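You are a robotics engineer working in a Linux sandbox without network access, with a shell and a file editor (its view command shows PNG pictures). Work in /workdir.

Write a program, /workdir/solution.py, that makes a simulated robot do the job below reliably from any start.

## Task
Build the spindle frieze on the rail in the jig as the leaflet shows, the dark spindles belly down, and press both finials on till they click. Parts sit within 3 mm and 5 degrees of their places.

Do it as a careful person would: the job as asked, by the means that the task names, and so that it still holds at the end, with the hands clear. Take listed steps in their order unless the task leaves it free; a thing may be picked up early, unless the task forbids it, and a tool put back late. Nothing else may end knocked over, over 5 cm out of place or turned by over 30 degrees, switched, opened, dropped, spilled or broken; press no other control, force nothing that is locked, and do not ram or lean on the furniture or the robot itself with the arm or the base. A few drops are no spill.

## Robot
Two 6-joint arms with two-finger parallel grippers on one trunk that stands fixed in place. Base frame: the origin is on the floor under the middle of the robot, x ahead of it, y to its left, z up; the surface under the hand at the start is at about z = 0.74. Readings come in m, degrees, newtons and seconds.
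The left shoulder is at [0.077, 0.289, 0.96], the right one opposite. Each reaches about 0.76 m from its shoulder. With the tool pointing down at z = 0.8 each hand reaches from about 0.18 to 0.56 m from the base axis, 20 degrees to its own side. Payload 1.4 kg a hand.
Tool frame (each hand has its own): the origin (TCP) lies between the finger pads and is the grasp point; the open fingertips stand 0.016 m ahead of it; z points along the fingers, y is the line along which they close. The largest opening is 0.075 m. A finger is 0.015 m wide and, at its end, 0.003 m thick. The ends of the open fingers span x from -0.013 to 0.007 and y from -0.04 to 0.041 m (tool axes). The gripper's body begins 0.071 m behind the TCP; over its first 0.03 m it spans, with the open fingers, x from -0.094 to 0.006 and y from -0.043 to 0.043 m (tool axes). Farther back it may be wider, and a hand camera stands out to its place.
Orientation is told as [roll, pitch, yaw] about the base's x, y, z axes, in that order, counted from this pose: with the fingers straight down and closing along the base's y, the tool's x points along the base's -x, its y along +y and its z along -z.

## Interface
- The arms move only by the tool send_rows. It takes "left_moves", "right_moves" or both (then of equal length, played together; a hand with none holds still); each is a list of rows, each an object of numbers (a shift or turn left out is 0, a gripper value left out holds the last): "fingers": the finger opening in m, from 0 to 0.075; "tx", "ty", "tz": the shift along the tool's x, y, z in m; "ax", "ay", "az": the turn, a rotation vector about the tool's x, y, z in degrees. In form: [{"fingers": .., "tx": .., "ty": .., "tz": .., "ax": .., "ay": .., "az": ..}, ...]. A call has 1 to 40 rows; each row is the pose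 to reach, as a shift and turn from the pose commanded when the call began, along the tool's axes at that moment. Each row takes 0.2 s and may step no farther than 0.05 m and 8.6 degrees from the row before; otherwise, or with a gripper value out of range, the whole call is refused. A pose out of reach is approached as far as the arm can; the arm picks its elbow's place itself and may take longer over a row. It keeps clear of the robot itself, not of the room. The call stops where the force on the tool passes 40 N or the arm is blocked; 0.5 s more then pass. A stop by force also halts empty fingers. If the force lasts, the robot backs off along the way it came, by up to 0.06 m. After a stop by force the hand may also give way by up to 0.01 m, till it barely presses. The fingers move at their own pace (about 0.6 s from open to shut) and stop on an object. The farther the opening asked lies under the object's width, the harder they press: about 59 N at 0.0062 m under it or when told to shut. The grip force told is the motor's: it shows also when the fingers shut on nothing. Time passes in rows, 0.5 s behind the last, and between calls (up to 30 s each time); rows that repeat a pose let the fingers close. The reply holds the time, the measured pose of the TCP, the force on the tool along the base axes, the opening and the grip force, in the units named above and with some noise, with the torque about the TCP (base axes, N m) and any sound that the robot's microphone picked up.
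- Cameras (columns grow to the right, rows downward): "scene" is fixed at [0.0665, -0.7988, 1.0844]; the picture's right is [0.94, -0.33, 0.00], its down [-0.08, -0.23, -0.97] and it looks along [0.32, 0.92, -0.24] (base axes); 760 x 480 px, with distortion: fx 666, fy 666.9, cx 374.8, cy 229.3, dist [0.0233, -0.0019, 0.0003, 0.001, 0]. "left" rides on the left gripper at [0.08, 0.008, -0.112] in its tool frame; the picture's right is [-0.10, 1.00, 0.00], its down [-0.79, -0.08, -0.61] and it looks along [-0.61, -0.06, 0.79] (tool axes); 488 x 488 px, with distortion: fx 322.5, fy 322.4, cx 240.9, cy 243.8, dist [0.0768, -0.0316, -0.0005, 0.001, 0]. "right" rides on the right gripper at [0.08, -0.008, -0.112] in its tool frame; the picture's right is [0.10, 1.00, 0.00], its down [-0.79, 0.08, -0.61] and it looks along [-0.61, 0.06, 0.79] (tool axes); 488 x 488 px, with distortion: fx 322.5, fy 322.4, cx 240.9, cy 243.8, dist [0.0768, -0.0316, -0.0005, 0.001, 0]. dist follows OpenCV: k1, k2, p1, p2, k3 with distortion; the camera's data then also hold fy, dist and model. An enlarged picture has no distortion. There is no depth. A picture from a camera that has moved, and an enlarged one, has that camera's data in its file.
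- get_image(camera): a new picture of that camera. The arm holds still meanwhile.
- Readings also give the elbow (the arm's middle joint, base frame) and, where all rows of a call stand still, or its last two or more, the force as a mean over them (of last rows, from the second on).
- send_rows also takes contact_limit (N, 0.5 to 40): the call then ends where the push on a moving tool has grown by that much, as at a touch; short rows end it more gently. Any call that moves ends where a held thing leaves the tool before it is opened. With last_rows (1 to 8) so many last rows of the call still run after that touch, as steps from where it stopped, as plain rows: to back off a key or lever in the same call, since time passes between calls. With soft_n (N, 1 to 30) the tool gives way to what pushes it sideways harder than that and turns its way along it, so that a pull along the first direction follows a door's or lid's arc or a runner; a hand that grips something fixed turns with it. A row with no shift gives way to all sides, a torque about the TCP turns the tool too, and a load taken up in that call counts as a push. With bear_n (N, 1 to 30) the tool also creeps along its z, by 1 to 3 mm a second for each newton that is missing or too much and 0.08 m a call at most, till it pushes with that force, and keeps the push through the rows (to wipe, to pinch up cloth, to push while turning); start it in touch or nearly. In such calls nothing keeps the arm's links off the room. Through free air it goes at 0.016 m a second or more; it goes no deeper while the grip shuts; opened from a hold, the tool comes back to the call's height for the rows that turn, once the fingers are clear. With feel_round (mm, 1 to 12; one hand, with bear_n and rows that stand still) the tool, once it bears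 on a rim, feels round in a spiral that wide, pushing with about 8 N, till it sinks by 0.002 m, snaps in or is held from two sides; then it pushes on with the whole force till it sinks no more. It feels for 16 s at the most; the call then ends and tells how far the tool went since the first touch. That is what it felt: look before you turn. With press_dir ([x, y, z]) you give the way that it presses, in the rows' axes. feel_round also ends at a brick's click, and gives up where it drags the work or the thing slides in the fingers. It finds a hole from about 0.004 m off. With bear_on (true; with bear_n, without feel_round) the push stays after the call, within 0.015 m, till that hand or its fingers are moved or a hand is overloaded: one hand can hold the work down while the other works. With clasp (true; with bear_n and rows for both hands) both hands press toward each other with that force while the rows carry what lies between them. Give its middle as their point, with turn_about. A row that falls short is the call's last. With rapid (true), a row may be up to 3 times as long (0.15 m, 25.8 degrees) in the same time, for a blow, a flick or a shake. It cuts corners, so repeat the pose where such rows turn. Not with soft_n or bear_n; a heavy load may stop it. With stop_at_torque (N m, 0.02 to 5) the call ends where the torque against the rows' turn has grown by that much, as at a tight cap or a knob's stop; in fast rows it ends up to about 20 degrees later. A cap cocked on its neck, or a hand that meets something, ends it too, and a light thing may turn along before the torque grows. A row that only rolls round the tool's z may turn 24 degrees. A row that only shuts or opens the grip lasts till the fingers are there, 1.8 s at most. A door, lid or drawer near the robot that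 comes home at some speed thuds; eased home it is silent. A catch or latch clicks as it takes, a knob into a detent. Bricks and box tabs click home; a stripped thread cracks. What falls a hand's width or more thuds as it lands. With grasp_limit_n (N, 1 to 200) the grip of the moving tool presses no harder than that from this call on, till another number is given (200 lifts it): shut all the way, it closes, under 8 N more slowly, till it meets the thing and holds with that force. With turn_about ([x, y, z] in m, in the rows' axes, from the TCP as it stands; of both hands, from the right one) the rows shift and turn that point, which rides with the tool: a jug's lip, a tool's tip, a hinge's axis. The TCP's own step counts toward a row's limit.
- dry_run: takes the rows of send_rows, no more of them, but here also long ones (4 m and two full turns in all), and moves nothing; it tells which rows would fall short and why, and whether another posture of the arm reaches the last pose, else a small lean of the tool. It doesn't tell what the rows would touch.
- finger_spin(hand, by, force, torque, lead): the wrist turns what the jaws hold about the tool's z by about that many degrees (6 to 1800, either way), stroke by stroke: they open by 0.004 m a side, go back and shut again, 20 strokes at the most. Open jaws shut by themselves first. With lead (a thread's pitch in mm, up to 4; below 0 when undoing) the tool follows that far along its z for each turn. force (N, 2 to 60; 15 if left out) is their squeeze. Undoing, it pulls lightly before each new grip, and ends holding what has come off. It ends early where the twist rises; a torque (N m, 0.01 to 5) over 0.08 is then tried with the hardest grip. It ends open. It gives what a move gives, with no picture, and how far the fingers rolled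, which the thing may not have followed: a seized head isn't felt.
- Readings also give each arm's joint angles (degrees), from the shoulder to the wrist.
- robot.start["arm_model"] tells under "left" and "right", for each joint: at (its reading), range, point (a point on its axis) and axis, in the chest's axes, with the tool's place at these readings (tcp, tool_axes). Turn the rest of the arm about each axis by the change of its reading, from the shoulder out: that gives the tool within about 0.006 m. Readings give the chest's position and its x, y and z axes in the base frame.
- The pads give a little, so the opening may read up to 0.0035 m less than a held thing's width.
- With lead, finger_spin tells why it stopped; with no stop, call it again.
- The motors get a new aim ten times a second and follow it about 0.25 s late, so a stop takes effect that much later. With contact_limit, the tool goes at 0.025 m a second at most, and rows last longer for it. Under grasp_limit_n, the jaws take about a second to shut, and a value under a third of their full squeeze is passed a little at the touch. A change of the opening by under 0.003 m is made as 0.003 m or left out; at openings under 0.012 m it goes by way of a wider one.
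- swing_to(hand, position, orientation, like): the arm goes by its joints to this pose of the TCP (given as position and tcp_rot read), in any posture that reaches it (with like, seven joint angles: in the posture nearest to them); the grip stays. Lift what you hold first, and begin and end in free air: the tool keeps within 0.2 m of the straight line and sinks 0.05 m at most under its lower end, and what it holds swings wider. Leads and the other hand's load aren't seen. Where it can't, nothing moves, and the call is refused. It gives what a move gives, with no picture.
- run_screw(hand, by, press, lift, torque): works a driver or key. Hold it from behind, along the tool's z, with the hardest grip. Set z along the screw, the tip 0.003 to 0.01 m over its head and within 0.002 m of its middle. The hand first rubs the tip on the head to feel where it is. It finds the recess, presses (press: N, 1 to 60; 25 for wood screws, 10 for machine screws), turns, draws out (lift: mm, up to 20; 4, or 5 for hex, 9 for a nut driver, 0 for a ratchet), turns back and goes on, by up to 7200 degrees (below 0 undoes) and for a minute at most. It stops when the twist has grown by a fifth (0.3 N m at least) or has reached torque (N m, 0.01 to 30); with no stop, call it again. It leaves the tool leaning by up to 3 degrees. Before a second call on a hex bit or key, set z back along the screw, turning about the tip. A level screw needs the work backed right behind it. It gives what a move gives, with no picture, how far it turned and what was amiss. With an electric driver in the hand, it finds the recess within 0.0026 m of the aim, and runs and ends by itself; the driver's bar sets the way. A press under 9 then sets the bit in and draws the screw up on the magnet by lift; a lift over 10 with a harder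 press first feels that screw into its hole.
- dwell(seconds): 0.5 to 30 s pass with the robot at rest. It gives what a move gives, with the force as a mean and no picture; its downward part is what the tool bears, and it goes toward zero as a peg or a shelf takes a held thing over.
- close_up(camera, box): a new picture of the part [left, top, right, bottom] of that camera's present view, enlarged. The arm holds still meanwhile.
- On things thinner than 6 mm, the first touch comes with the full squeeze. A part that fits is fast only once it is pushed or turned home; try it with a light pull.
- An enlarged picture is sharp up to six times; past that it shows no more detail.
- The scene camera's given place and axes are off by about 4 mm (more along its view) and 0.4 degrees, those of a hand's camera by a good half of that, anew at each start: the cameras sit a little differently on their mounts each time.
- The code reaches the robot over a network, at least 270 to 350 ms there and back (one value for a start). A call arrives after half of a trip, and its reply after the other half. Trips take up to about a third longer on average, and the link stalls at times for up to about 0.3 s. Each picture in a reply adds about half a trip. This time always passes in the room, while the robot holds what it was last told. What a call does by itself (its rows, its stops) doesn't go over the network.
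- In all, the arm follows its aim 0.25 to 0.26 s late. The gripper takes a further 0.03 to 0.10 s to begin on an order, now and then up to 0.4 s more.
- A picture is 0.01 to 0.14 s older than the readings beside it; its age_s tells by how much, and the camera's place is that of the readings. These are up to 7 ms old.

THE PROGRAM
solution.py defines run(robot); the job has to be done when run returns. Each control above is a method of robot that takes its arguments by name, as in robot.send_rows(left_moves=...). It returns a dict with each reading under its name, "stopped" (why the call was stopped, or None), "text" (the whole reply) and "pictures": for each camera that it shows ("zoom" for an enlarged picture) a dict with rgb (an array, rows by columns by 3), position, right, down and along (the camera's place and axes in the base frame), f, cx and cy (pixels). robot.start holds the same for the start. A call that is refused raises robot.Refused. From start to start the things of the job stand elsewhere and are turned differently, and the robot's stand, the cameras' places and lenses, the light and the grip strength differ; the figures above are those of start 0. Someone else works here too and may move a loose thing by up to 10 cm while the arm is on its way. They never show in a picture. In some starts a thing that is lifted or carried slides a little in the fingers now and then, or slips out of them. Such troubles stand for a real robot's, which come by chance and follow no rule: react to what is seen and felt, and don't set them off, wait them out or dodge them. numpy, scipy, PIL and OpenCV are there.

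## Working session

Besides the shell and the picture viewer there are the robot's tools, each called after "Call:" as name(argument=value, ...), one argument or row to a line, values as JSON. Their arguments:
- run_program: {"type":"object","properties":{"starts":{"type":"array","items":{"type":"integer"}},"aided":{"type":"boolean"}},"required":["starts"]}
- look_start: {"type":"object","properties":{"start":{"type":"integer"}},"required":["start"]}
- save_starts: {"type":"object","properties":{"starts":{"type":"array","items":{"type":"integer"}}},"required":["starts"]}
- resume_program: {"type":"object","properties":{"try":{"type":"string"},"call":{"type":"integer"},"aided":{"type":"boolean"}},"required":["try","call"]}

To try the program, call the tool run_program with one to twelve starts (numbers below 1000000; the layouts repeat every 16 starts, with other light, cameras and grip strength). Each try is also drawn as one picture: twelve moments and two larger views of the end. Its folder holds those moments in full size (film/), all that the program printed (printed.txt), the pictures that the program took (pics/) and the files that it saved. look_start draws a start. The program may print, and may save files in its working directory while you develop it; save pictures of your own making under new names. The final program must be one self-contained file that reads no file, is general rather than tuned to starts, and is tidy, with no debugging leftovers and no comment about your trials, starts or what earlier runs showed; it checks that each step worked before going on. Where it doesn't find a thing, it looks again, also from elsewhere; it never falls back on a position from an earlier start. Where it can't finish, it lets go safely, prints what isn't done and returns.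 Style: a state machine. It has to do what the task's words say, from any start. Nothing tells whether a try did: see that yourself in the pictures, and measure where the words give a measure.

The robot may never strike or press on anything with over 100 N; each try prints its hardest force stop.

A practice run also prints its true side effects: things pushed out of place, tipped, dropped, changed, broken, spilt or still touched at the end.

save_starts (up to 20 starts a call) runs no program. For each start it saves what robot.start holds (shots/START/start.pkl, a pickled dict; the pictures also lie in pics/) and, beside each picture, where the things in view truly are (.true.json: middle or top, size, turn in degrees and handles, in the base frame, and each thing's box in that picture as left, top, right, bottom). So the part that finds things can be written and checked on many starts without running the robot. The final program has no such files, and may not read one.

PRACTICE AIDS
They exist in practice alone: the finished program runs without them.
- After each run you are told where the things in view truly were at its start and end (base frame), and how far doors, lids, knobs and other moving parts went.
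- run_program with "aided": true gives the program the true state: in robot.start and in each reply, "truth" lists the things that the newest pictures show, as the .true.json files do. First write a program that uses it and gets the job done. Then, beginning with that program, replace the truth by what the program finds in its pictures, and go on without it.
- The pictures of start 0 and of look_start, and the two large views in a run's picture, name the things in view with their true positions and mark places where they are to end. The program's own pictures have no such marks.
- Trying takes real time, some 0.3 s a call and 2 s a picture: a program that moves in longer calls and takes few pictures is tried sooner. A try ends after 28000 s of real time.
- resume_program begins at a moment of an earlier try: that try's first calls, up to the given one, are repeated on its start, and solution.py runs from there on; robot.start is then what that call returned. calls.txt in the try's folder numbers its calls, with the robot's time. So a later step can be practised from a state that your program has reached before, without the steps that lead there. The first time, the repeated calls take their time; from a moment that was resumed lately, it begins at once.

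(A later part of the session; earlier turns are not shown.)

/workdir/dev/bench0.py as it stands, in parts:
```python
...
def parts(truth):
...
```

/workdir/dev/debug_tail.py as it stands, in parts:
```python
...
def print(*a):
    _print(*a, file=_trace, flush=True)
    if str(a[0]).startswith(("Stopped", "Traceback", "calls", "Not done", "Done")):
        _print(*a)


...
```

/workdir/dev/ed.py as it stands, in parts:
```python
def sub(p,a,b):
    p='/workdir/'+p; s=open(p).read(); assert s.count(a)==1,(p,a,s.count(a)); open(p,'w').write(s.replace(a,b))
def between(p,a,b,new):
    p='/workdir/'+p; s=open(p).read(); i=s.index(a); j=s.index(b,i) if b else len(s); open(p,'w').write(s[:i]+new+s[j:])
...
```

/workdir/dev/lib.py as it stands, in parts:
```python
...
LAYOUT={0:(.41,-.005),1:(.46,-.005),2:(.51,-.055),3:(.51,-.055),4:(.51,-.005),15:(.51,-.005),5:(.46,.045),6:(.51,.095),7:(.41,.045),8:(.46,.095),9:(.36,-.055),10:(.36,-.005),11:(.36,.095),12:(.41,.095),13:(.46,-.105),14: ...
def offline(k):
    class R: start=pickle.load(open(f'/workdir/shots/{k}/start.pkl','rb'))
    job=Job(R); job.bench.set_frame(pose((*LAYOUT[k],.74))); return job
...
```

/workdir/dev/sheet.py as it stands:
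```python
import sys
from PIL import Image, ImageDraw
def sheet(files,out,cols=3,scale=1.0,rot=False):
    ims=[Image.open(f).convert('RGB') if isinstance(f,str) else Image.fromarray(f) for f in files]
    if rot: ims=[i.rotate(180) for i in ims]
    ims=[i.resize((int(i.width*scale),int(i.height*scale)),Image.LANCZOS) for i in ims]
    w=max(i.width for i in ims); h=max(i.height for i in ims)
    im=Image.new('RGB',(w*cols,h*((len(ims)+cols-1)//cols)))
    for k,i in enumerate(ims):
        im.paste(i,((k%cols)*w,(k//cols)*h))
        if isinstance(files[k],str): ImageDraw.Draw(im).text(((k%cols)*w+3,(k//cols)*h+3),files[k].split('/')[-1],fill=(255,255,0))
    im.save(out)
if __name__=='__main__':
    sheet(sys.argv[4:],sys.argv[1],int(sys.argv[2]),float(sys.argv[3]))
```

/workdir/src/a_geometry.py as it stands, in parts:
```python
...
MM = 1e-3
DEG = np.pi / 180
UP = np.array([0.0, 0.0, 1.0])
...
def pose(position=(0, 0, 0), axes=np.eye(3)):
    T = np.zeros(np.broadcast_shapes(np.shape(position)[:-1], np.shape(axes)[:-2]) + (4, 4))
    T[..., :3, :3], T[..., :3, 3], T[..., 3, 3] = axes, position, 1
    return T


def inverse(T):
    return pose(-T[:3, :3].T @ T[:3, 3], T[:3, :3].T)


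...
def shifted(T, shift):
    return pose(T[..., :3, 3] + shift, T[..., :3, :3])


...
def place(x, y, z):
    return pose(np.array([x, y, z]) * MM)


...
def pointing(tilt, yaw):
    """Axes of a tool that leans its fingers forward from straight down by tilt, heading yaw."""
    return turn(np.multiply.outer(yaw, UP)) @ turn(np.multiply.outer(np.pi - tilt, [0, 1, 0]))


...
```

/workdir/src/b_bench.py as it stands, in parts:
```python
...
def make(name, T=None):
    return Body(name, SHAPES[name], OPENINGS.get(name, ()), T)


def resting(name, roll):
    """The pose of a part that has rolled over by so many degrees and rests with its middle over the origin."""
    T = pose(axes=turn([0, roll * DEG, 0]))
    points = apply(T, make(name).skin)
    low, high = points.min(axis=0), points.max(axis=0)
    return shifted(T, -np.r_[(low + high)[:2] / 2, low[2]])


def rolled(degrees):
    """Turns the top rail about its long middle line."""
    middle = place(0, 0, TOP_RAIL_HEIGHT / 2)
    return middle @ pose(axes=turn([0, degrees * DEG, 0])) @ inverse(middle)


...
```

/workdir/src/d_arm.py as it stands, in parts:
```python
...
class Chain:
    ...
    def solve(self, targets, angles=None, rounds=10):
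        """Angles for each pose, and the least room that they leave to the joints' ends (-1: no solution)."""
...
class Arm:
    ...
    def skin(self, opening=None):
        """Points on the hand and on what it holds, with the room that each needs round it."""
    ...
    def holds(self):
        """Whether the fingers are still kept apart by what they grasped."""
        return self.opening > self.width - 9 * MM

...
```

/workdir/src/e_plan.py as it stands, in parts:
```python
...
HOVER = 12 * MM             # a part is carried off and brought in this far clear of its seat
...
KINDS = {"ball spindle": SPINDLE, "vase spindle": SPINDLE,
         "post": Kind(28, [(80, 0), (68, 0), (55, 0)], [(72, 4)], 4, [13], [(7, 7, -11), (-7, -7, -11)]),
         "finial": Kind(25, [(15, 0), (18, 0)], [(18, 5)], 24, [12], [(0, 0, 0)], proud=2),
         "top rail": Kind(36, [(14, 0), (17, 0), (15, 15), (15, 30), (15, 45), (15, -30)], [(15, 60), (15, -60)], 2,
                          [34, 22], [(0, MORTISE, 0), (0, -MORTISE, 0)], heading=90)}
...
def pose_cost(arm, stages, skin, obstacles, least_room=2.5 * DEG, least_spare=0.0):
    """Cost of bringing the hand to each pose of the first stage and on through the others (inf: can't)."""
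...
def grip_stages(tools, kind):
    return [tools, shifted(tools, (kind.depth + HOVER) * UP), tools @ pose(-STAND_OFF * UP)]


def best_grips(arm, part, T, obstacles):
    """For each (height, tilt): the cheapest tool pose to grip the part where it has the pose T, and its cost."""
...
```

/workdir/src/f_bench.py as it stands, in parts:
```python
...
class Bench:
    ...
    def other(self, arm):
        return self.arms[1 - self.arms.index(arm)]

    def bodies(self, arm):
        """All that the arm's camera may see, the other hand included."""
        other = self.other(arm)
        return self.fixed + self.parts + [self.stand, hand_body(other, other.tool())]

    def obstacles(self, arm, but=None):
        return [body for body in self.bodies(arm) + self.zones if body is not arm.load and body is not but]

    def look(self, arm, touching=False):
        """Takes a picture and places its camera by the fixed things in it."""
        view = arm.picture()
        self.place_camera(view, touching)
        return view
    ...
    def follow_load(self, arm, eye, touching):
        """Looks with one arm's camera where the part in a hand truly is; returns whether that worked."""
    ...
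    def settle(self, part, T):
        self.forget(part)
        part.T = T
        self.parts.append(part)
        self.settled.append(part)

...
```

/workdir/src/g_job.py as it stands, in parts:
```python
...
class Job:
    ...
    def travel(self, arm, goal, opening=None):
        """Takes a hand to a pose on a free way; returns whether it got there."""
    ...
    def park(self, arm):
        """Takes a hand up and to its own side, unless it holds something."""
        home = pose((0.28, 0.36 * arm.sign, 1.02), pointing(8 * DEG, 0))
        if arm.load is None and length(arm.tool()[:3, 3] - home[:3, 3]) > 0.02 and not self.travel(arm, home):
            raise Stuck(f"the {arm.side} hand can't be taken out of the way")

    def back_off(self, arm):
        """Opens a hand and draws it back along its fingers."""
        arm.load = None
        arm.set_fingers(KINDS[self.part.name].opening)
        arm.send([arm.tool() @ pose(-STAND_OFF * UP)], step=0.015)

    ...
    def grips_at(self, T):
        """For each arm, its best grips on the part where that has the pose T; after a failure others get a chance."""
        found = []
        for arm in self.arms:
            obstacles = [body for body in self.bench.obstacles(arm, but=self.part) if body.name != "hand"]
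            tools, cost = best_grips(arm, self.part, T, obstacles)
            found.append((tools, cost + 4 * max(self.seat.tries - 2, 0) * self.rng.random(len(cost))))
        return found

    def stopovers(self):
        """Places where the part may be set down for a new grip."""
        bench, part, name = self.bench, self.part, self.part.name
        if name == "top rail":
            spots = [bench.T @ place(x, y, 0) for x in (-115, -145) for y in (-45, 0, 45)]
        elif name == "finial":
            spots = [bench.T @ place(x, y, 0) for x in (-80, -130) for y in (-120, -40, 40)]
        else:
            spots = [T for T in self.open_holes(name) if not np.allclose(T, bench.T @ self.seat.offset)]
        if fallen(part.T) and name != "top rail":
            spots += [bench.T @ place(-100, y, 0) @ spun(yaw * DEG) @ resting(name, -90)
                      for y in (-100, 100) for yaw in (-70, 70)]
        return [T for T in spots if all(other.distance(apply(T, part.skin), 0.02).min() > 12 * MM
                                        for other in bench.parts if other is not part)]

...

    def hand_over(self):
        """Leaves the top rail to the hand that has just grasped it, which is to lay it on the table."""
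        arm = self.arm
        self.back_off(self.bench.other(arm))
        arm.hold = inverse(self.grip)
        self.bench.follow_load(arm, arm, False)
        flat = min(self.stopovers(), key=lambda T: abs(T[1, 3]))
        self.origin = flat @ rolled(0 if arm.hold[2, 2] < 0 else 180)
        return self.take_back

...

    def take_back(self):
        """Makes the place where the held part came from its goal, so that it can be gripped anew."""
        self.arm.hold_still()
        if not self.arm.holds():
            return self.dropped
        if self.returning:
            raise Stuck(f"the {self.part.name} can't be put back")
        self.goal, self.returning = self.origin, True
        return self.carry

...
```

```bash
cd /workdir; cat dev/flip.sh dev/flip.py dev/tor.sh dev/torture.py dev/tr.sh dev/resume.py dev/debug_tail.py dev/lib.py dev/t51.py dev/ed.py; ls runs | tail -30
```

```text
#!/bin/bash
cd /workdir; (echo; echo "FLIP = $1"; cat dev/flip.py) > dev/x_flip.py; python3 dev/resume.py $2 $3 dev/x_flip.py | tail -1

def _flip(job, roll):
    """practice only: turns the rail the wrong way with the hand-over"""
    kind, bench = KINDS["top rail"], job.bench
    job.seat = job.seats[7]
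    job.part = part = job.spare("top rail")[0]
    usual, kind.usual = kind.usual, kind.rescue
    job.choose_grip(part.T, 0)
    kind.usual = usual
    assert job.approach() == job.close or job.approach() == job.close
    assert job.close() == job.lift
    assert job.lift() == job.carry
    giver = job.arm
    taker = bench.other(giver)
    obstacles = [body for body in bench.obstacles(giver) if body.name != "hand"]
    grips = np.concatenate([rolled(r) @ kind.rescue.poses[kind.rescue.tilts == 0].reshape(-1, 4, 4) for r in ((180,) if roll == 180 else (90, -90))])
    taker.opening, keep = taker.opening, taker.opening
    options = [(*meeting(giver, taker, grip, obstacles, job.rng), grip) for grip in grips]
    print("options", [round(o[0]) if np.isfinite(o[0]) else None for o in options])
    cost, tool, grip = min(options, key=lambda option: option[0])
    assert job.travel(giver, tool)
    job.arm, job.grip = taker, grip
    print("meeting at", tool[:3, 3] / MM, tool[:3, 2] * 10, part.T[:3, 1] * 10)
    assert job.approach() == job.close
    job.robot.get_image(camera="scene")
    assert job.close() == job.hand_over
    job.hand_over()
    flat = min(job.stopovers(), key=lambda T: abs(T[1, 3]))
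    r = max((180, 82, -82), key=lambda r: -(resting("top rail", r) @ job.grip)[2, 2])
    job.origin = flat @ resting("top rail", r)
    state = job.take_back
    while state != job.check and state != job.missing:
        state = state()
    r = job.robot.get_image(camera="scene")
    print("TRUTH", [t for t in r["truth"] if t["name"] == "top rail"], "meant", job.goal[:3, 2])
    job.last_seen["top rail"] = part.T[:3, 3]
    bench.forget(part)
    job.seat.tries, job.inspected = 0, True


def _experiment(job):
    for seat in job.seats[-2:]:
        job.seats.remove(seat)
    if not job.spare("top rail"):
        job.seat = job.seats[7]
        job.hunt()
    _flip(job, FLIP)
    job.run(job.choose)
#!/bin/bash
# tor.sh 'DROPS dict' SHARE ROLL [RUN CALL]
cd /workdir
(echo; echo "DROPS, SHARE, ROLL, SEED = $1, $2, $3, 0"; cat dev/torture.py; [ -n "$4" ] && echo '
def _experiment(job):
    if "finial" not in DROPS:
        for seat in job.seats[-2:]:
            job.seats.remove(seat)
    job.run(job.choose)') > dev/x_tor.py
if [ -n "$4" ]; then python3 dev/resume.py $4 $5 dev/x_tor.py; else dev/build.sh; cat dev/x_tor.py >> solution.py; fi

# ---- practice only: lets the held part go during the carry
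_T = dict(n=0, armed=False)
_rng = np.random.default_rng(SEED + int(time.time()) % 100000)
_play, _carry, _missing, _choose = Arm.play, Job.carry, Job.missing, Job.choose


def _tell(job, tag):
    r = job.robot.get_image(camera="scene")
    name = {"post": "end post", "finial": "acorn finial"}.get(_T["name"], _T["name"])
    ts = [t for t in r.get("truth", []) if t["name"] == name]
    ts = [t for t in ts if t.get("tilt", 0) > 10 or name in ("top rail", "acorn finial")]
    print("TRUTH", tag, [(np.round((np.array(t["centre"]) - job.bench.T[:3, 3]) / MM).tolist(), t["yaw"], t.get("tilt")) for t in ts])


def play(self, path, fingers=None, **limits):
    if not _T["armed"] or self.load is None or len(path) < 6:
        return _play(self, path, fingers, **limits)
    _T["armed"] = False
    row = int(_rng.integers(1, max(2, int(min(len(path), 38) * SHARE))))
    poses = inverse(self.commanded) @ np.array(path[:row + 2])
    rows = [dict(zip(("tx", "ty", "tz", "ax", "ay", "az"), map(float, r))) for r in np.c_[poses[:, :3, 3], turn_vector(poses[:, :3, :3]) / DEG]]
    if not ROLL:
        rows[row]["fingers"] = self.opening + 0.008
    self.note(self.robot.send_rows(**{self.side + "_moves": rows}))
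    self.commanded = path[len(rows) - 1] if not self.reply["stopped"] else self.read
    if ROLL:
        at = apply(inverse(_T["job"].bench.T), self.tool()[:3, 3])
        self.send([shifted(self.tool(), np.array([-0.125 - at[0], 0, 0.085 - at[2]]))])
        roll = _rng.uniform(*ROLL) * DEG
        self.send([moved(self.tool(), np.r_[0, 0, 0, 0, -roll, 0])])
        self.set_fingers(self.opening + 0.012)
    self.load.T = self.tool() @ self.hold
    print("DROP", self.load.name, "row", row, "of", len(path), "from", (self.load.T[:3, 3] - _T["job"].bench.T[:3, 3]) / MM)
    self.set_fingers(0)
    _tell(_T["job"], "landed")


def carry(self):
    to_seat = length(self.goal[:3, 3] - (self.bench.T @ self.seat.offset)[:3, 3]) < MM
    if to_seat and _T.get(self.part.name, 0) < DROPS.get(self.part.name, 0):
        self.park(self.bench.other(self.arm))
        _T.update({"armed": True, "job": self, "name": self.part.name, self.part.name: _T.get(self.part.name, 0) + 1})
        self.seat.tries = 1
    return _carry(self)


Arm.play, Job.carry = play, carry
#!/bin/bash
# brief trace: states, drops, truths, odd calls
for d in /workdir/runs/$1*; do echo "== $(basename $d)"; grep -v "^    fit\|^      misfit\|^    bear" $d/trace.txt | sed -e "s/ at +0 mm along the rail//" -e "s/ mm along the rail//" -e "s/{'stopped': '\([^;']*\).*/\1]/" | cut -c1-130 | tr '\n' ';' | sed 's/ ;/;/g; s/;DROP /\nDROP /g'; echo; done
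# usage: resume.py RUN CALL [experiment.py]  -> builds solution.py that resumes from that state
import sys,pickle,zlib,base64,glob,subprocess
L=pickle.load(open(sorted(glob.glob(f'/workdir/runs/{sys.argv[1]}*'))[0]+'/log.pkl','rb'))
S=[e for e in L if e['kind']=='state']; print('states at',[e['n'] for e in S])
s=[e for e in S if e['n']==int(sys.argv[2])][-1]; start=[e for e in L if e['kind']=='start'][0]['start']
subprocess.run(['/workdir/dev/build.sh'])
with open('/workdir/solution.py','a') as f:
    f.write('\n_RESUME = %r\n'%base64.b64encode(zlib.compress(pickle.dumps((start,s)))))
    if len(sys.argv)>3: f.write(open(sys.argv[3]).read())


# ================= practice-only instrumentation
import pickle, time, traceback, base64, zlib
_LOG = []
np.set_printoptions(precision=1, suppress=True, linewidth=200)
_locate, _place_camera = Bench.locate, Bench.place_camera
_print = print
_trace = open("trace.txt", "w")
_R = [None]
_U = np.r_[[MM] * 3, [DEG] * 3]


def print(*a):
    _print(*a, file=_trace, flush=True)
    if str(a[0]).startswith(("Stopped", "Traceback", "calls", "Not done", "Done")):
        _print(*a)


def _edges(view, bodies, wanted):
    try:
        e = Edges(view, bodies, wanted)
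        e.project()
        off, cl = e.measure(1.0)
        return e.uv.astype(np.float32), e.kind, (np.abs(off) < 1.2) & (cl > .3)
    except Exception:
        return np.zeros((0, 2)), np.zeros(0, int), np.zeros(0, bool)


def _truth_of(view, part, bench):
    name = {"post": "end post", "finial": "acorn finial"}.get(part.name, part.name)
    mid = {"post": 60, "finial": 18, "top rail": 11}.get(part.name, 50)
    truth = getattr(view, "truth", None) or []
    rail = [t for t in truth if t["name"] == "bottom rail"]
    if rail and not hasattr(Bench, "true_origin"):
        Bench.true_origin = np.array([*rail[0]["centre"][:2], .74])
    c = [np.array(t["centre"]) - Bench.true_origin for t in truth if t["name"] == name and "size" in t and hasattr(Bench, "true_origin")]
    if not c:
        return None
    mine = apply(inverse(bench.T) @ part.T, mid * MM * UP)
    return min((mine - x for x in c), key=length) / MM


def locate(self, view, part, cov, *a, **k):
    before = part.T.copy()
    out = _locate(self, view, part, cov, *a, **k)
    bodies = [b for b in self.bodies(view.arm) if b is not part] + [part]
    _LOG.append(dict(kind="locate", n=view.n, name=part.name, before=before, T=part.T.copy(), score=out, cov=cov, cam=view.T.copy(),
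                     edges=_edges(view, bodies, [part]), err=_truth_of(view, part, self), held=part is view.arm.load, bench=self.T))
    return out


def place_camera(self, view, *a, **k):
    before = view.T.copy()
    out = _place_camera(self, view, *a, **k)
    e = _edges(view, self.bodies(view.arm), self.fixed[1:] + self.settled)
    _LOG.append(dict(kind="camera", n=view.n, side=view.arm.side, before=before, T=view.T.copy(), placed=out, edges=e, bench=self.T,
                     blocked=np.packbits(view.blocked), mount=view.arm.mount, opening=view.arm.opening, angles=view.arm.angles, read=view.read,
                     world=[(b.name, b.T.copy(), b in self.settled) for b in self.parts], other=self.other(view.arm).tool(), truth=view.truth,
                     calibrated=view.arm.calibrated))
    if not out:
        print("   !! camera not placed, picture", view.n, len(e[0]), round(float(np.mean(e[2])), 2) if len(e[0]) else 0)
    return out


_picture, _misfit, _best_fit, _bear = Arm.picture, Kind.misfit, Bench.best_fit, Arm.bear_down


def picture(self):
    view = _picture(self)
    view.n, view.truth = self.robot.calls, self.robot.last.get("truth")
    return view


def misfit(self, part, T):
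    out = _misfit(self, part, T)
    print("      misfit %.1f up %.1f lean %.1f" % (out[0] / MM, out[1] / MM, out[2] / DEG))
    return out


def best_fit(self, view, part, options, least):
    k, before = len(_LOG), part.T
    out = _best_fit(self, view, part, options, least)
    scores = [round(e["score"], 2) for e in _LOG[k:] if e["kind"] == "locate"]
    err = _truth_of(view, part, self)
    print("    fit", view.n, view.arm.side[0], part.name, scores if len(scores) < 4 else sorted(scores)[-3:], "moved", twist_between(before, part.T) / _U if len(options) < 3 else "",
          "err", "" if err is None else err)
    return out


def bear_down(self, rest, depth):
    _bear(self, rest, depth)
    print("    bear", self.robot.calls, "F", self.force, "drift", twist_between(rest, self.read) / _U, "cmd", twist_between(self.read, self.commanded) / _U, self.opening)


Bench.locate, Bench.place_camera, Arm.picture, Kind.misfit, Bench.best_fit, Arm.bear_down = locate, place_camera, picture, misfit, best_fit, bear_down
_KNOWN = set()


class _Robot:
    def __init__(self, robot, start=None, calls=0):
        self._r, self.calls, self.start, self.Refused, self.last = robot, calls, start or robot.start, robot.Refused, robot.start

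    def __getattr__(self, name):
        def call(**kw):
            self.calls += 1
            self.last = r = getattr(self._r, name)(**kw)
            _LOG.append(dict(kind="call", n=self.calls, name=name, kw=kw, reply={k: v for k, v in r.items() if k not in ("pictures", "truth")}))
            odd = {k: v for k, v in r.items() if not k.startswith(("left", "right", "chest")) and k not in ("t", "text", "pictures", "truth", "taken", "stops so far") and v is not None}
            if odd:
                print("   [call %d: %s]" % (self.calls, str(odd)[:300]))
            return r
        return call


def _snapshot(job):
    b, idx = job.bench, lambda p: job.bench.parts.index(p) if p in job.bench.parts else None
    return dict(kind="state", n=job.robot.calls, T=b.T, parts=[(p.name, p.T, p in b.settled) for p in b.parts], part=idx(job.part), inspected=job.inspected,
                seats=[(idx(s.part), s.done, s.tries) for s in job.seats], last_seen=dict(job.last_seen), origin=getattr(Bench, "true_origin", None),
                arms=[{k: getattr(a, k) for k in ("errors", "doubt", "angles", "commanded", "mount", "calibrated", "read", "opening")} for a in job.arms])


def _restore(job, s):
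    b = job.bench
    b.set_frame(s["T"])
    b.parts = [make(name, T) for name, T, _ in s["parts"]]
    b.settled = [p for p, x in zip(b.parts, s["parts"]) if x[2]]
    job.part, job.inspected, job.last_seen = None if s["part"] is None else b.parts[s["part"]], s["inspected"], s["last_seen"]
    for seat, (i, done, tries) in zip(job.seats, s["seats"]):
        seat.part, seat.done, seat.tries = None if i is None else b.parts[i], done, tries
    for a, d in zip(job.arms, s["arms"]):
        a.__dict__.update(d)
    if s["origin"] is not None:
        Bench.true_origin = s["origin"]


def _wrap(name):
    inner = getattr(Job, name)

    def state(self):
        if name == "choose":
            _LOG.append(_snapshot(self))
        extra = ""
        if name == "approach":
            tool = self.part.T @ self.grip
            extra = "%s | %s tilt %.0f heading %.0f" % (self.seat, self.arm.side, np.degrees(np.arccos(-tool[2, 2])), np.degrees(np.arctan2(-tool[0, 1], tool[1, 1])))
            if self.seat.part is None and length(self.goal[:3, 3] - (self.bench.T @ self.seat.offset)[:3, 3]) > MM:
                extra += " stopover"
        if name == "lift":
            extra = "width %.1f" % (self.arm.opening / MM)
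        print(name.upper(), self.robot.calls, extra)
        return inner(self)
    setattr(Job, name, state)


for _name in "survey take_stock hunt missing choose approach close lift carry align lower release dropped take_back meet hand_over press check inspect give_up finish".split():
    if hasattr(Job, _name):
        _wrap(_name)


def run(robot):
    t0 = time.time()
    resume = globals().get("_RESUME")
    try:
        if resume:
            start, s = pickle.loads(zlib.decompress(base64.b64decode(resume)))
            robot = _Robot(robot, start, s["n"])
            job = Job(robot)
            _restore(job, s)
            globals().get("_experiment", lambda job: job.run(job.choose))(job)
        else:
            robot = _Robot(robot)
            start = {k: v for k, v in robot.start.items() if k != "truth"}
            start["pictures"] = {k: {**v, "rgb": np.zeros((4, 4, 3), np.uint8)} for k, v in start["pictures"].items()}
            _LOG.append(dict(kind="start", n=0, start=start))
            job = Job(robot)
            job.run(job.survey)
    except Exception:
        print(traceback.format_exc())
    finally:
        pickle.dump(_LOG, open("log.pkl", "wb"))
        print("calls", robot.calls, "real", round(time.time() - t0), "cpu", round(time.process_time()))
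import sys,pickle,time,glob,json,os
sys.path.insert(0,'/workdir/dev')
for f in sorted(glob.glob('/workdir/src/[a-z]_*.py')): exec(compile(open(f).read(),f,'exec'))
from PIL import Image
from sheet import sheet
np.set_printoptions(precision=2,suppress=True,linewidth=220)
def rundir(r): return sorted(glob.glob(f'/workdir/runs/{r}*'))[0]
def log(r): return pickle.load(open(rundir(r)+'/log.pkl','rb'))
def pic(r,n):
    calls=[int(l.split()[0]) for l in open(rundir(r)+'/calls.txt') if l.split() and l.split()[-1] in('get_image','close_up')]
    fs=[f for f in sorted(glob.glob(rundir(r)+'/pics/*.png'),key=lambda f:int(os.path.basename(f).split('_')[0])) if not os.path.basename(f).startswith('000')]
    f=fs[calls.index(n)-len(calls)]
    c=json.load(open(f[:-3]+'json')); c['rgb']=np.array(Image.open(f).convert('RGB')); return c
def overlay(r,n,L=None,s=1.5,crop=None,gain=1.3):
    L=L or log(r); rgb=pic(r,n)['rgb']; im=cv2.resize(np.clip(rgb*gain,0,255).astype(np.uint8),None,fx=s,fy=s,interpolation=cv2.INTER_CUBIC)
    ev=[e for e in L if e['n']==n and e['kind'] in('camera','locate')]; cams=[e for e in ev if e['kind']=='camera'][-1:]; locs=[e for e in ev if e['kind']=='locate']
    if len(locs)>3: locs=sorted(locs,key=lambda e:-e['score'])[:3]
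    txt=f'{n}'
    for e in cams+locs:
        if e['kind']=='camera':
            b=np.unpackbits(e['blocked'])[:rgb.shape[0]*rgb.shape[1]].reshape(rgb.shape[:2]); m=cv2.resize(b,im.shape[1::-1],interpolation=cv2.INTER_NEAREST)>0; im[m]=np.clip(im[m].astype(int)+[0,0,35],0,255)
            txt+=f" {e['side'][0]} {'ok' if e['placed'] else 'NOT'} {np.mean(e['edges'][2]) if len(e['edges'][2]) else 0:.2f}"
        else: txt+=f" | {e['name'][:4]} {e['score']:.2f}"
        for u,k,ok in zip(*e['edges']):
            x,y=np.round((u+.5)*s-.5).astype(int); im[max(y,0):y+2,max(x,0):x+2]=((0,255,255) if e['kind']=='camera' else (255,255,0)) if ok else (255,0,0)
    if crop: im=np.ascontiguousarray(im[int(crop[1]*s):int(crop[3]*s),int(crop[0]*s):int(crop[2]*s)])
    cv2.putText(im,txt,(4,im.shape[0]-6),0,.5,(255,255,255),1,cv2.LINE_AA)
    return im
def readpose(rep,h): return pose(rep[h+'_position'],Rotation.from_euler('xyz',rep[h+'_tcp_rot'],degrees=True).as_matrix()@np.diag([-1.,1,-1]))
LAYOUT={0:(.41,-.005),1:(.46,-.005),2:(.51,-.055),3:(.51,-.055),4:(.51,-.005),15:(.51,-.005),5:(.46,.045),6:(.51,.095),7:(.41,.045),8:(.46,.095),9:(.36,-.055),10:(.36,-.005),11:(.36,.095),12:(.41,.095),13:(.46,-.105),14:(.51,.045)}
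def offline(k):
    class R: start=pickle.load(open(f'/workdir/shots/{k}/start.pkl','rb'))
    job=Job(R); job.bench.set_frame(pose((*LAYOUT[k],.74))); return job
if __name__=='__main__':
    r=sys.argv[1]; L=log(r); ns=list(map(int,sys.argv[2:]))
    if not ns:
        for e in L:
            if e['kind']=='locate': print(e['n'],e['name'],'held' if e['held'] else '',round(e['score'],2),'at',(inverse(e['bench'])@e['T'])[:3,3]/MM,'moved',twist_between(e['before'],e['T'])/np.r_[[MM]*3,[DEG]*3],'err',e['err'])
    else:
        k=len(ns); sheet([overlay(r,n,L,s=1.5 if k<=4 else 1.0,crop=(0,0,488,400)) for n in ns],'/workdir/pics/a.png',2 if k<=4 else 3)
from lib import *
import time
def rolled(deg):
    c=place(0,0,11); return c@pose(axes=turn([0,deg*DEG,0]))@inverse(c)
kind=Kind(36,[(15,60),(15,-60)],2,[34,22],[(0,MORTISE,0),(0,-MORTISE,0)],heading=90)
KINDS['top rail']=kind
for k in (9,6):
  job=offline(k); b=job.bench; rng=job.rng
  for s in job.seats[:7]:
      p=make(s.name); b.settle(p,b.T@s.offset)
  for a in job.arms:
      a.read=pose((0.28,0.36*a.sign,1.02),pointing(8*DEG,0)); a.angles=a.chain.solve(a.read[None])[0][0]; a.opening=0.036
  for roll in (180,90,-90):
    box=b.T@place(-120,0,0 if roll==180 else 7)
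    part=make('top rail',box@rolled(roll)); job.part=part; job.seat=job.seats[7]
    opts=job.grips_at(box)
    for h,giver in enumerate(job.arms):
      for g in (0,16):
        tools,cost=opts[h]
        if not np.isfinite(cost[g]): print(k,roll,giver.side,g,'no pick'); continue
        t0=time.time()
        taker=b.other(giver); giver.load=part; giver.hold=inverse(tools[g])@part.T
        flat=b.T@place(-115,0,0)
        tt,tc=job.grips_at(flat)[1-h]; tc=tc+kind.tilts/DEG*0.3
        grips=np.concatenate([s@inverse(flat)@tt for s in kind.spins]); tc=np.tile(tc,2)
        w=36 if roll==180 else 22
        hand=Body("hand", WRIST + [Box(105, w + 48, -58, -25, x=-45), Box(50, w + 24, -25, 16, x=-17)],T=inverse(giver.hold))
        sp=np.minimum(*[clearance(G,taker.skin(kind.opening),[hand])[0] for G in (grips,grips@pose(-STAND_OFF*UP))])
        tc=np.where(sp>6*MM,tc,np.inf)
        N=800
        tilt,yaw,spin=np.radians(rng.uniform((30,20,-100),(100,110,100),(N,3))).T
        T=pose(rng.uniform((0.28,-0.08,0.93),(0.42,0.08,1.12),(N,3)),pointing(tilt,-giver.sign*yaw))@spun(spin)
        M=T@giver.hold
        obs=[o for o in b.obstacles(giver) if o.name!='hand']
        pts,room=giver.skin()
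        c1=pose_cost(giver,[T,T@pose(-STAND_OFF*UP)],(pts,room+15*MM),obs,least_room=6*DEG)
        M,c1=M[np.isfinite(c1)],c1[np.isfinite(c1)]
        c1+=length(twist_between(part.T,M)[:,3:])/DEG*0.1
        best=[]
        for j in np.argsort(tc)[:6]:
            T=M@grips[j]; c2=pose_cost(taker,[T,T@pose(-STAND_OFF*UP)],taker.skin(kind.opening),obs,least_room=6*DEG)
            c=c1+c2+tc[j]+0.1*length(twist_between(tt[j%len(tt)],T)[:,3:])/DEG; i=c.argmin(); best.append((c[i],int(np.isfinite(c).sum()),j,i))
        c,n,j,i=min(best)
        G=M[i]@inverse(giver.hold); T=M[i]@grips[j]
        print(k,roll,giver.side[0],g,'n',len(M),[x[1] for x in best],'c %.0f'%c,'at',M[i][:3,3],'ax',M[i][:3,1],'gz',G[:3,2],'tz',T[:3,2],'tg',j//16%2,'t %.0f'%(kind.tilts[j%len(tt)]/DEG),'sp %.0f'%(sp[j]/MM))
        giver.load=None
def sub(p,a,b):
    p='/workdir/'+p; s=open(p).read(); assert s.count(a)==1,(p,a,s.count(a)); open(p,'w').write(s.replace(a,b))
def between(p,a,b,new):
    p='/workdir/'+p; s=open(p).read(); i=s.index(a); j=s.index(b,i) if b else len(s); open(p,'w').write(s[:i]+new+s[j:])
A,B,C,D,E,F,G=['src/'+n+'.py' for n in 'a_geometry b_bench c_vision d_arm e_plan f_bench g_job'.split()]
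020_start75
020_start76
020_start77
020_start78
020_start79
020_start80
020_start81
020_start82
020_start83
021_start81
022_start4100
022_start4101
022_start4102
022_start4103
022_start4104
022_start4105
022_start4106
022_start4107
022_start4108
022_start4109
022_start4110
022_start4111
023_start4108
024_start4108
025_start4108
026_start4108
027_start4108
028_start4108
029_start72
030_start73
```

```bash
cd /workdir; cat runs/030_start73/trace.txt | cut -c1-200 | tail -50; ls runs/030_start73
```

```text
APPROACH 193 top rail at +0 mm along the rail | left tilt 0 heading -88
    fit 195 l top rail [1.0] moved [-0.9  1.   0.3 -0.1  0.  -0. ] err [0.  0.7 0.3]
    fit 197 l top rail [1.0] moved [-0.1 -0.  -0.  -0.1 -0.   0.1] err [-0.   0.7  0.3]
    fit 199 l top rail [1.0] moved [-0.1  0.   0.2 -0.   0.  -0. ] err [-0.1  0.8  0.5]
    fit 201 l top rail [1.0] moved [-0.   0.   0.1 -0.   0.   0. ] err [-0.1  0.8  0.6]
    fit 203 l top rail [1.0] moved [-0.   0.   0.2  0.   0.   0. ] err [-0.1  0.9  0.9]
CLOSE 203 
LIFT 204 width 35.6
    fit 206 l top rail [1.0, 1.0] moved [0.8 0.1 0.7 0.3 0.2 0.2] err [-0.4 -0.2  0.6]
options [None, None, None, None, None, 10, 21, None]
meeting at [ 389.9   -6.8 1020.1] [ 6.5 -6.9 -3.2] [-5.7 -1.4 -8.1]
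APPROACH 208 top rail at +0 mm along the rail | right tilt 61 heading 44
    fit 210 r top rail [0.99] moved [ 1.6  2.4 -1.7 -1.1  1.1  0.5] err [ 2.2  2.  -1. ]
    fit 212 r top rail [0.99] moved [ 0.2  0.1 -0.1 -0.4 -0.1 -0.3] err [ 2.4  2.1 -1.2]
    fit 214 r top rail [0.99] moved [-0.1 -0.2  0.1 -0.2  0.1 -0.2] err [ 2.3  2.  -1.2]
CLOSE 215 
HAND_OVER 216 
    fit 219 r top rail [0.96, 0.97] moved [-0.2 -0.1  0.3  0.2 -0.5  0. ] err [ 2.   1.4 -0.7]
TAKE_BACK 219 
CARRY 220 
TAKE_BACK 221 
Traceback (most recent call last):
  File "solution.py", line 1923, in run
    globals().get("_experiment", lambda job: job.run(job.choose))(job)
    ~~~~~~~~~~~~~~~~~~~~~~~~~~~~~~~~~~~~~~~~~~~~~~~~~~~~~~~~~~~~~^^^^^
  File "solution.py", line 1986, in _experiment
    _flip(job, FLIP)
    ~~~~~^^^^^^^^^^^
  File "solution.py", line 1972, in _flip
    state = state()
  File "solution.py", line 1905, in state
    return inner(self)
  File "solution.py", line 1603, in take_back
    raise Stuck(f"the {self.part.name} can't be put back")
<run_path>.Stuck: the top rail can't be put back

calls 222 real 43 cpu 8
calls.txt
film
film.png
log.pkl
pics
printed.txt
solution.py
trace.txt
```

```bash
cd /workdir/dev; cat > t52.py <<'E'
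from lib import *
import time
kind=KINDS['top rail']
for k in (0,1,2,4,5,6,7,8,9,10,11,12,13,14):
  job=offline(k); b=job.bench; rng=job.rng
  for s in job.seats[:7]:
      p=make(s.name); b.settle(p,b.T@s.offset)
  for a in job.arms:
      a.read=pose((0.28,0.36*a.sign,1.02),pointing(8*DEG,0)); a.angles=a.chain.solve(a.read[None])[0][0]; a.opening=0.036
  job.part=make('top rail',b.T@place(-120,0,0)); b.parts.append(job.part); job.seat=job.seats[7]
  out=[]
  for a in job.arms:
    obs=b.obstacles(a,but=job.part)
    for g in (0,16):
      grip=kind.rescue.poses[g,0]
      row=[]
      for T in job.stopovers():
        tools=T@kind.spins@grip
        c=pose_cost(a,grip_stages(tools,kind),a.skin(kind.opening),obs,least_room=.3*DEG,least_spare=-3*MM)
        row.append('%3.0f'%c.min() if np.isfinite(c.min()) else '  -')
      out.append(a.side[0]+' '+' '.join(row))
  print(k,LAYOUT[k],' | '.join(out[::2]))
E
python3 t52.py
```

```text
0 (0.41, -0.005) l   3   4   4   3   3   4 | r   4   4   3   4   3   3
1 (0.46, -0.005) l   4   4   4   3   4   4 | r   5   4   4   4   4   3
2 (0.51, -0.055) l   4   4   4   3   4   4 | r   5   5   4   5   5   4
4 (0.51, -0.005) l   4   4   5   4   4   5 | r   5   4   4   5   4   4
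5 (0.46, 0.045) l   4   4   5   4   4   5 | r   4   4   3   4   3   3
6 (0.51, 0.095) l   5   5   6   5   5   6 | r   4   4   -   4   3   9
7 (0.41, 0.045) l   4   4   5   3   4   4 | r   4   3   3   3   3   3
8 (0.46, 0.095) l   5   5   6   4   5   5 | r   4   3   3   3   3   3
9 (0.36, -0.055) l   2   3   3   -   -   - | r   4   4   3   -   -   -
10 (0.36, -0.005) l   3   3   3   -   -   - | r   4   3   3   -   -   -
11 (0.36, 0.095) l   4   4   5   -   -   - | r   3   2   2   -   -   -
12 (0.41, 0.095) l   4   5   5   4   4   5 | r   3   3   3   3   3   2
13 (0.46, -0.105) l   7   3   3   3   3   3 | r   6   5   5   6   5   4
14 (0.51, 0.045) l   4   5   5   4   5   5 | r   4   4   4   4   4   3
```

```bash
cd /workdir/dev; python3 - <<'E'
from ed import *
between(G,'    def hand_over(self):','    def take_back(self):','''    def set_down_costs(self, goals):
        """What it costs the working arm to set the held part down at each of these poses."""
        arm, kind = self.arm, KINDS[self.part.name]
        return pose_cost(arm, grip_stages(goals @ inverse(arm.hold), kind), arm.skin(kind.opening),
                         self.bench.obstacles(arm), least_room=0.3 * DEG, least_spare=-3 * MM)

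    def hand_over(self):
        """Leaves the top rail to the hand that has just grasped it, which is to lay it on the table."""
        arm, giver = self.arm, self.bench.other(self.arm)
        self.back_off(giver)
        arm.hold = inverse(self.grip)
        self.bench.follow_load(arm, arm, False)
        self.park(giver)
        spots = np.concatenate([T @ KINDS[self.part.name].spins for T in self.stopovers()])
        spots = spots @ rolled(0 if arm.hold[2, 2] < 0 else 180)
        self.origin = spots[self.set_down_costs(spots).argmin()]
        return self.take_back

    def carry(self):
        """Brings the part over its goal."""
        arm, kind = self.arm, KINDS[self.part.name]
        self.park(self.bench.other(arm))
        goals = self.goal @ kind.spins
        cost = self.set_down_costs(goals)
        for k in np.argsort(cost)[:2]:
            over = shifted(goals[k] @ inverse(arm.hold), (kind.depth + HOVER) * UP)
            if np.isfinite(cost[k]) and self.travel(arm, over):
                self.goal, self.eye, self.misses = goals[k], arm, 0
                return self.align
            if not arm.holds():
                return self.dropped
        return self.take_back

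''')
# move the helper up to the other helpers
s=open('/workdir/'+G).read()
i=s.index('    def set_down_costs'); j=s.index('    def hand_over')
h=s[i:j]; s=s[:i]+s[j:]
k=s.index('    def stopovers'); s=s[:k]+h+s[k:]
open('/workdir/'+G,'w').write(s)
sub('dev/flip.py','''    flat = min(job.stopovers(), key=lambda T: abs(T[1, 3]))
''','''    flat = job.bench.T @ place(-115, 0, 0)
''')
E
cd ..; dev/flip.sh 90 020_start73 193
```

```text
states at [16, 50, 68, 92, 120, 148, 168, 188, 193, 229, 255, 270, 299, 312, 317]
```

```bash
cd /workdir/dev; python3 - <<'E'
from ed import *
sub(F,'''        return [body for body in self.bodies(arm) + self.zones if body is not arm.load and body is not but]
''','''        return [body for body in self.bodies(arm) + self.zones if body is not arm.load and body is not but]

    def lasting_obstacles(self, arm, but=None):
        """Those that are still there when the other hand is taken away."""
        return [body for body in self.obstacles(arm, but) if body.name != "hand"]
''')
sub(G,'''            obstacles = [body for body in self.bench.obstacles(arm, but=self.part) if body.name != "hand"]
            tools, cost = best_grips(arm, self.part, T, obstacles)
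''','''            tools, cost = best_grips(arm, self.part, T, self.bench.lasting_obstacles(arm, but=self.part))
''')
sub(G,'''        obstacles = [body for body in bench.obstacles(giver) if body.name != "hand"]
        rescue = KINDS[self.part.name].rescue
''','''        obstacles, rescue = bench.lasting_obstacles(giver), KINDS[self.part.name].rescue
''')
sub(G,'''self.bench.obstacles(arm), least_room=0.3''','''self.bench.lasting_obstacles(arm), least_room=0.3''')
sub(G,'''        arm, giver = self.arm, self.bench.other(self.arm)
        self.back_off(giver)
''','''        arm = self.arm
        self.back_off(self.bench.other(arm))
''')
sub(G,'''        self.park(giver)
        spots''','''        spots''')
E
cd ..; dev/flip.sh 90 020_start73 193
```

```text
states at [16, 50, 68, 92, 120, 148, 168, 188, 193, 229, 255, 270, 299, 312, 317]
```

Call:
resume_program(
  try="020_start73",
  call=193,
  aided=true,
)

```text
start 73: the program ran to its end; ended at 411 s after 23 calls; force stops 0; side effects: frieze head is still touched; picture: runs/031_start73/film.png
truly, at the start (base frame, m): top rail middle [0.236, -0.009, 0.751], turned -88.0 degrees; ball spindle middle [0.295, 0.215, 0.81], turned -90.0 degrees; vase spindle middle [0.24, 0.215, 0.81], turned -90.0 degrees; ball spindle middle [0.35, 0.215, 0.81], turned -90.0 degrees; vase spindle middle [0.405, 0.215, 0.81], turned -90.0 degrees; ball spindle middle [0.46, 0.215, 0.81], turned -90.0 degrees; end post middle [0.385, -0.325, 0.82], turned -90.0 degrees; end post middle [0.45, -0.325, 0.82], turned -90.0 degrees; acorn finial middle [0.244, -0.315, 0.778], turned -89.0 degrees; acorn finial middle [0.343, -0.337, 0.778], turned -90.0 degrees; bottom rail middle [0.36, -0.055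, 0.763], turned -90.0 degrees; leaflet middle [0.686, -0.161, 0.873], turned -85.0 degrees; dead bolt middle [0.425, -0.544, 0.748], turned -90.0 degrees; latch bolt middle [0.485, -0.55, 0.747], turned -90.0 degrees
truly, at the end (base frame, m): top rail middle [0.346, -0.03, 1.036], turned 6.0 degrees; ball spindle middle [0.36, -0.159, 0.824], turned -120.0 degrees; vase spindle middle [0.36, -0.107, 0.824], turned -90.0 degrees; ball spindle middle [0.36, -0.055, 0.824], turned -120.0 degrees; vase spindle middle [0.36, -0.003, 0.824], turned -120.0 degrees; ball spindle middle [0.359, 0.049, 0.824], turned -135.0 degrees; end post middle [0.36, 0.101, 0.834], turned 0.0 degrees; end post middle [0.36, -0.211, 0.834], turned 0.0 degrees; acorn finial middle [0.244, -0.315, 0.778], turned -89.0 degrees; acorn finial middle [0.343, -0.337, 0.778], turned -90.0 degrees; bottom rail middle [0.36, -0.055, 0.763], turned -90.0 degrees; lift crank wheel middle [0.23, 0.66, 1.017], turned to -0.0 degrees (shut 0.0, open 2880.0); lift brake lever middle [0.409, 0.715, 0.805], turned to -0.0 degrees (shut 0.0, open 25.0); leaflet middle [0.686, -0.161, 0.873], turned -85.0 degrees
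truly, parts that move: lift crank wheel turns from 0 (shut) to 2880 (open) degrees: -0 at the start, -0 to -0 on the way, -0 at the end; lift brake lever turns from 0 (shut) to 25 (open) degrees: -0 at the start, -0 to -0 on the way, -0 at the end
Traceback (most recent call last):
  File "solution.py", line 1931, in run
    globals().get("_experiment", lambda job: job.run(job.choose))(job)
    ~~~~~~~~~~~~~~~~~~~~~~~~~~~~~~~~~~~~~~~~~~~~~~~~~~~~~~~~~~~~~^^^^^
  File "solution.py", line 1994, in _experiment
    _flip(job, FLIP)
    ~~~~~^^^^^^^^^^^
  File "solution.py", line 1980, in _flip
    state = state()
  File "solution.py", line 1913, in state
    return inner(self)
  File "solution.py", line 1611, in take_back
    raise Stuck(f"the {self.part.name} can't be put back")
<run_path>.Stuck: the top rail can't be put back

calls 216 real 35 cpu 7
```

```bash
cd /workdir/dev; python3 - <<'E'
from ed import *
sub('dev/flip.py','''    job.origin = flat @ resting("top rail", r)
''','''    spots = flat @ kind.spins @ resting("top rail", r)
    print("set-down costs", job.set_down_costs(spots), r)
    job.origin = spots[job.set_down_costs(spots).argmin()]
''')
sub('dev/flip.py','''    cost, tool, grip = min(options, key=lambda option: option[0])
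''','''    options = sorted(options, key=lambda option: option[0])
    cost, tool, grip = options[abs(roll) // 91 % 2 if roll != 180 else 0]
''')
E
cd ..; dev/flip.sh 90 020_start73 193
```

```text
states at [16, 50, 68, 92, 120, 148, 168, 188, 193, 229, 255, 270, 299, 312, 317]
```

Call:
resume_program(
  try="020_start73",
  call=193,
  aided=true,
)

```text
start 73: the program ran to its end; ended at 732 s after 181 calls; force stops 0; side effects: none; picture: runs/032_start73/film.png
truly, at the start (base frame, m): top rail middle [0.236, -0.009, 0.751], turned -88.0 degrees; ball spindle middle [0.295, 0.215, 0.81], turned -90.0 degrees; vase spindle middle [0.24, 0.215, 0.81], turned -90.0 degrees; ball spindle middle [0.35, 0.215, 0.81], turned -90.0 degrees; vase spindle middle [0.405, 0.215, 0.81], turned -90.0 degrees; ball spindle middle [0.46, 0.215, 0.81], turned -90.0 degrees; end post middle [0.385, -0.325, 0.82], turned -90.0 degrees; end post middle [0.45, -0.325, 0.82], turned -90.0 degrees; acorn finial middle [0.244, -0.315, 0.778], turned -89.0 degrees; acorn finial middle [0.343, -0.337, 0.778], turned -90.0 degrees; bottom rail middle [0.36, -0.055, 0.763], turned -90.0 degrees; leaflet middle [0.686, -0.161, 0.873], turned -85.0 degrees; dead bolt middle [0.425, -0.544, 0.748], turned -90.0 degrees; latch bolt middle [0.485, -0.55, 0.747], turned -90.0 degrees
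truly, at the end (base frame, m): top rail middle [0.36, -0.056, 0.885], turned -90.0 degrees; ball spindle middle [0.36, -0.159, 0.824], turned -120.0 degrees; vase spindle middle [0.36, -0.108, 0.824], turned -90.0 degrees; ball spindle middle [0.36, -0.055, 0.824], turned -120.0 degrees; vase spindle middle [0.36, -0.003, 0.824], turned -120.0 degrees; ball spindle middle [0.359, 0.049, 0.824], turned -135.0 degrees; end post middle [0.36, 0.101, 0.834], turned 0.0 degrees; end post middle [0.36, -0.211, 0.834], turned 0.0 degrees; acorn finial middle [0.244, -0.315, 0.778], turned -89.0 degrees; acorn finial middle [0.343, -0.337, 0.778], turned -90.0 degrees; steel lever middle [0.295, -0.565, 0.755], turned -90.0 degrees; copper lever middle [0.351, -0.565, 0.755], turned -90.0 degrees; dead bolt middle [0.425, -0.544, 0.748], turned -90.0 degrees; latch bolt middle [0.485, -0.55, 0.747], turned -90.0 degrees; bottom rail middle [0.36, -0.055, 0.763], turned -90.0 degrees
truly, parts that move: lift crank wheel turns from 0 (shut) to 2880 (open) degrees: -0 at the start, -0 to -0 on the way, -0 at the end; lift brake lever turns from 0 (shut) to 25 (open) degrees: -0 at the start, -0 to -0 on the way, -0 at the end
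Done: the frieze is built.
calls 374 real 278 cpu 74
```

```bash
cd /workdir; dev/tr.sh 032
```

```text
== 032_start73
APPROACH 193 top rail | left tilt 0 heading -88;CLOSE 203;LIFT 204 width 35.6;options [None, None, None, None, None, 11, 21, None];meeting at [ 389.9   -6.8 1020.1] [ 6.5 -6.9 -3.3] [-5.8 -1.4 -8. ];APPROACH 208 top rail | right tilt 61 heading 43;CLOSE 215;HAND_OVER 216;set-down costs [inf 3.6] 82;TAKE_BACK 219;CARRY 220;ALIGN 222;LOWER 240;RELEASE 246;TRUTH [{'name': 'top rail', 'centre': [0.246, -0.055, 0.757], 'size': [0.364, 0.036, 0.022], 'yaw': 90.0, 'tilt': 82, 'foot_top_z';CHOOSE 249;HUNT 249;CHOOSE 252;APPROACH 252 top rail | left tilt 8 heading -90;CLOSE 265;LIFT 266 width 21.6;MEET 268;APPROACH 269 top rail | right tilt 64 heading 26;CLOSE 277;HAND_OVER 278;TAKE_BACK 281;CARRY 282;ALIGN 284;LOWER 304;RELEASE 310;CHECK 312;CHOOSE 318;INSPECT 318;CHOOSE 324;APPROACH 324 top rail | right tilt 15 heading 90;CLOSE 333;LIFT 334 width 35.6;CARRY 336;ALIGN 337;LOWER 353;RELEASE 359;CHECK 361;CHOOSE 367;INSPECT 367;CHOOSE 373;FINISH 373;Done: the frieze is built.;calls 374 real 278 cpu 74;
```

```bash
cd /workdir; grep -n "options\[" dev/flip.py; sed -i 's/options\[abs(roll) \/\/ 91 % 2 if roll != 180 else 0\]/options[1 if roll == 91 else 0]/' dev/flip.py; grep -n "options\[" dev/flip.py; dev/flip.sh 91 020_start73 193; ls runs | tail -3
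```

```text
21:    cost, tool, grip = options[abs(roll) // 91 % 2 if roll != 180 else 0]
21:    cost, tool, grip = options[1 if roll == 91 else 0]
states at [16, 50, 68, 92, 120, 148, 168, 188, 193, 229, 255, 270, 299, 312, 317]
030_start73
031_start73
032_start73
```

Call:
resume_program(
  try="020_start73",
  call=193,
  aided=true,
)

```text
start 73: the program ran to its end; ended at 527 s after 92 calls; force stops 0; side effects: none; picture: runs/033_start73/film.png
truly, at the start (base frame, m): top rail middle [0.236, -0.009, 0.751], turned -88.0 degrees; ball spindle middle [0.295, 0.215, 0.81], turned -90.0 degrees; vase spindle middle [0.24, 0.215, 0.81], turned -90.0 degrees; ball spindle middle [0.35, 0.215, 0.81], turned -90.0 degrees; vase spindle middle [0.405, 0.215, 0.81], turned -90.0 degrees; ball spindle middle [0.46, 0.215, 0.81], turned -90.0 degrees; end post middle [0.385, -0.325, 0.82], turned -90.0 degrees; end post middle [0.45, -0.325, 0.82], turned -90.0 degrees; acorn finial middle [0.244, -0.315, 0.778], turned -89.0 degrees; acorn finial middle [0.343, -0.337, 0.778], turned -90.0 degrees; bottom rail middle [0.36, -0.055, 0.763], turned -90.0 degrees; leaflet middle [0.686, -0.161, 0.873], turned -85.0 degrees; dead bolt middle [0.425, -0.544, 0.748], turned -90.0 degrees; latch bolt middle [0.485, -0.55, 0.747], turned -90.0 degrees
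truly, at the end (base frame, m): top rail middle [0.243, -0.06, 0.757], turned -90.0 degrees; ball spindle middle [0.36, -0.159, 0.824], turned -120.0 degrees; vase spindle middle [0.36, -0.107, 0.824], turned -90.0 degrees; ball spindle middle [0.36, -0.055, 0.824], turned -120.0 degrees; vase spindle middle [0.36, -0.003, 0.824], turned -120.0 degrees; ball spindle middle [0.359, 0.049, 0.824], turned -135.0 degrees; end post middle [0.36, 0.101, 0.834], turned 0.0 degrees; end post middle [0.36, -0.211, 0.834], turned 0.0 degrees; acorn finial middle [0.244, -0.315, 0.778], turned -89.0 degrees; acorn finial middle [0.343, -0.337, 0.778], turned -90.0 degrees; steel lever middle [0.295, -0.565, 0.755], turned -90.0 degrees; copper lever middle [0.351, -0.565, 0.755], turned -90.0 degrees; dead bolt middle [0.425, -0.544, 0.748], turned -90.0 degrees; latch bolt middle [0.485, -0.55, 0.747], turned -90.0 degrees; bottom rail middle [0.36, -0.055, 0.763], turned -90.0 degrees
truly, parts that move: lift crank wheel turns from 0 (shut) to 2880 (open) degrees: -0 at the start, -0 to -0 on the way, -0 at the end; lift brake lever turns from 0 (shut) to 25 (open) degrees: -0 at the start, -0 to -0 on the way, -0 at the end
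Stopped: no hand can get at the top rail
Not done: top rail at +0 mm along the rail
calls 285 real 139 cpu 27
```

```bash
cd /workdir; dev/tr.sh 033
```

```text
== 033_start73
APPROACH 193 top rail | left tilt 0 heading -88;APPROACH 208 top rail | left tilt 0 heading -88;CLOSE 214;LIFT 215 width 35.6;options [None, None, None, None, None, 10, 22, None];meeting at [ 301.2   -0.7 1084.9] [-1.1 -7.9 -6. ] [-9.9  0.9  0.4];APPROACH 218 top rail | right tilt 39 heading 173;   !! camera not placed, picture 221 22 0.73;   !! camera not placed, picture 223 0 0;   !! camera not placed, picture 225 0 0;   !! camera not placed, picture 227 0 0;CLOSE 228;HAND_OVER 229;   !! camera not placed, picture 232 0 0;set-down costs [13.9  inf] 82;TAKE_BACK 232;CARRY 233;ALIGN 235;LOWER 253;ALIGN 258;LOWER 272;RELEASE 278;TRUTH [{'name': 'top rail', 'centre': [0.243, -0.06, 0.757], 'size': [0.364, 0.036, 0.022], 'yaw': -90.0, 'tilt': 82, 'foot_top_z';CHOOSE 281;HUNT 281;CHOOSE 284;Stopped: no hand can get at the top rail;GIVE_UP 284;FINISH 284;Not done: top rail;calls 285 real 139 cpu 27;
```

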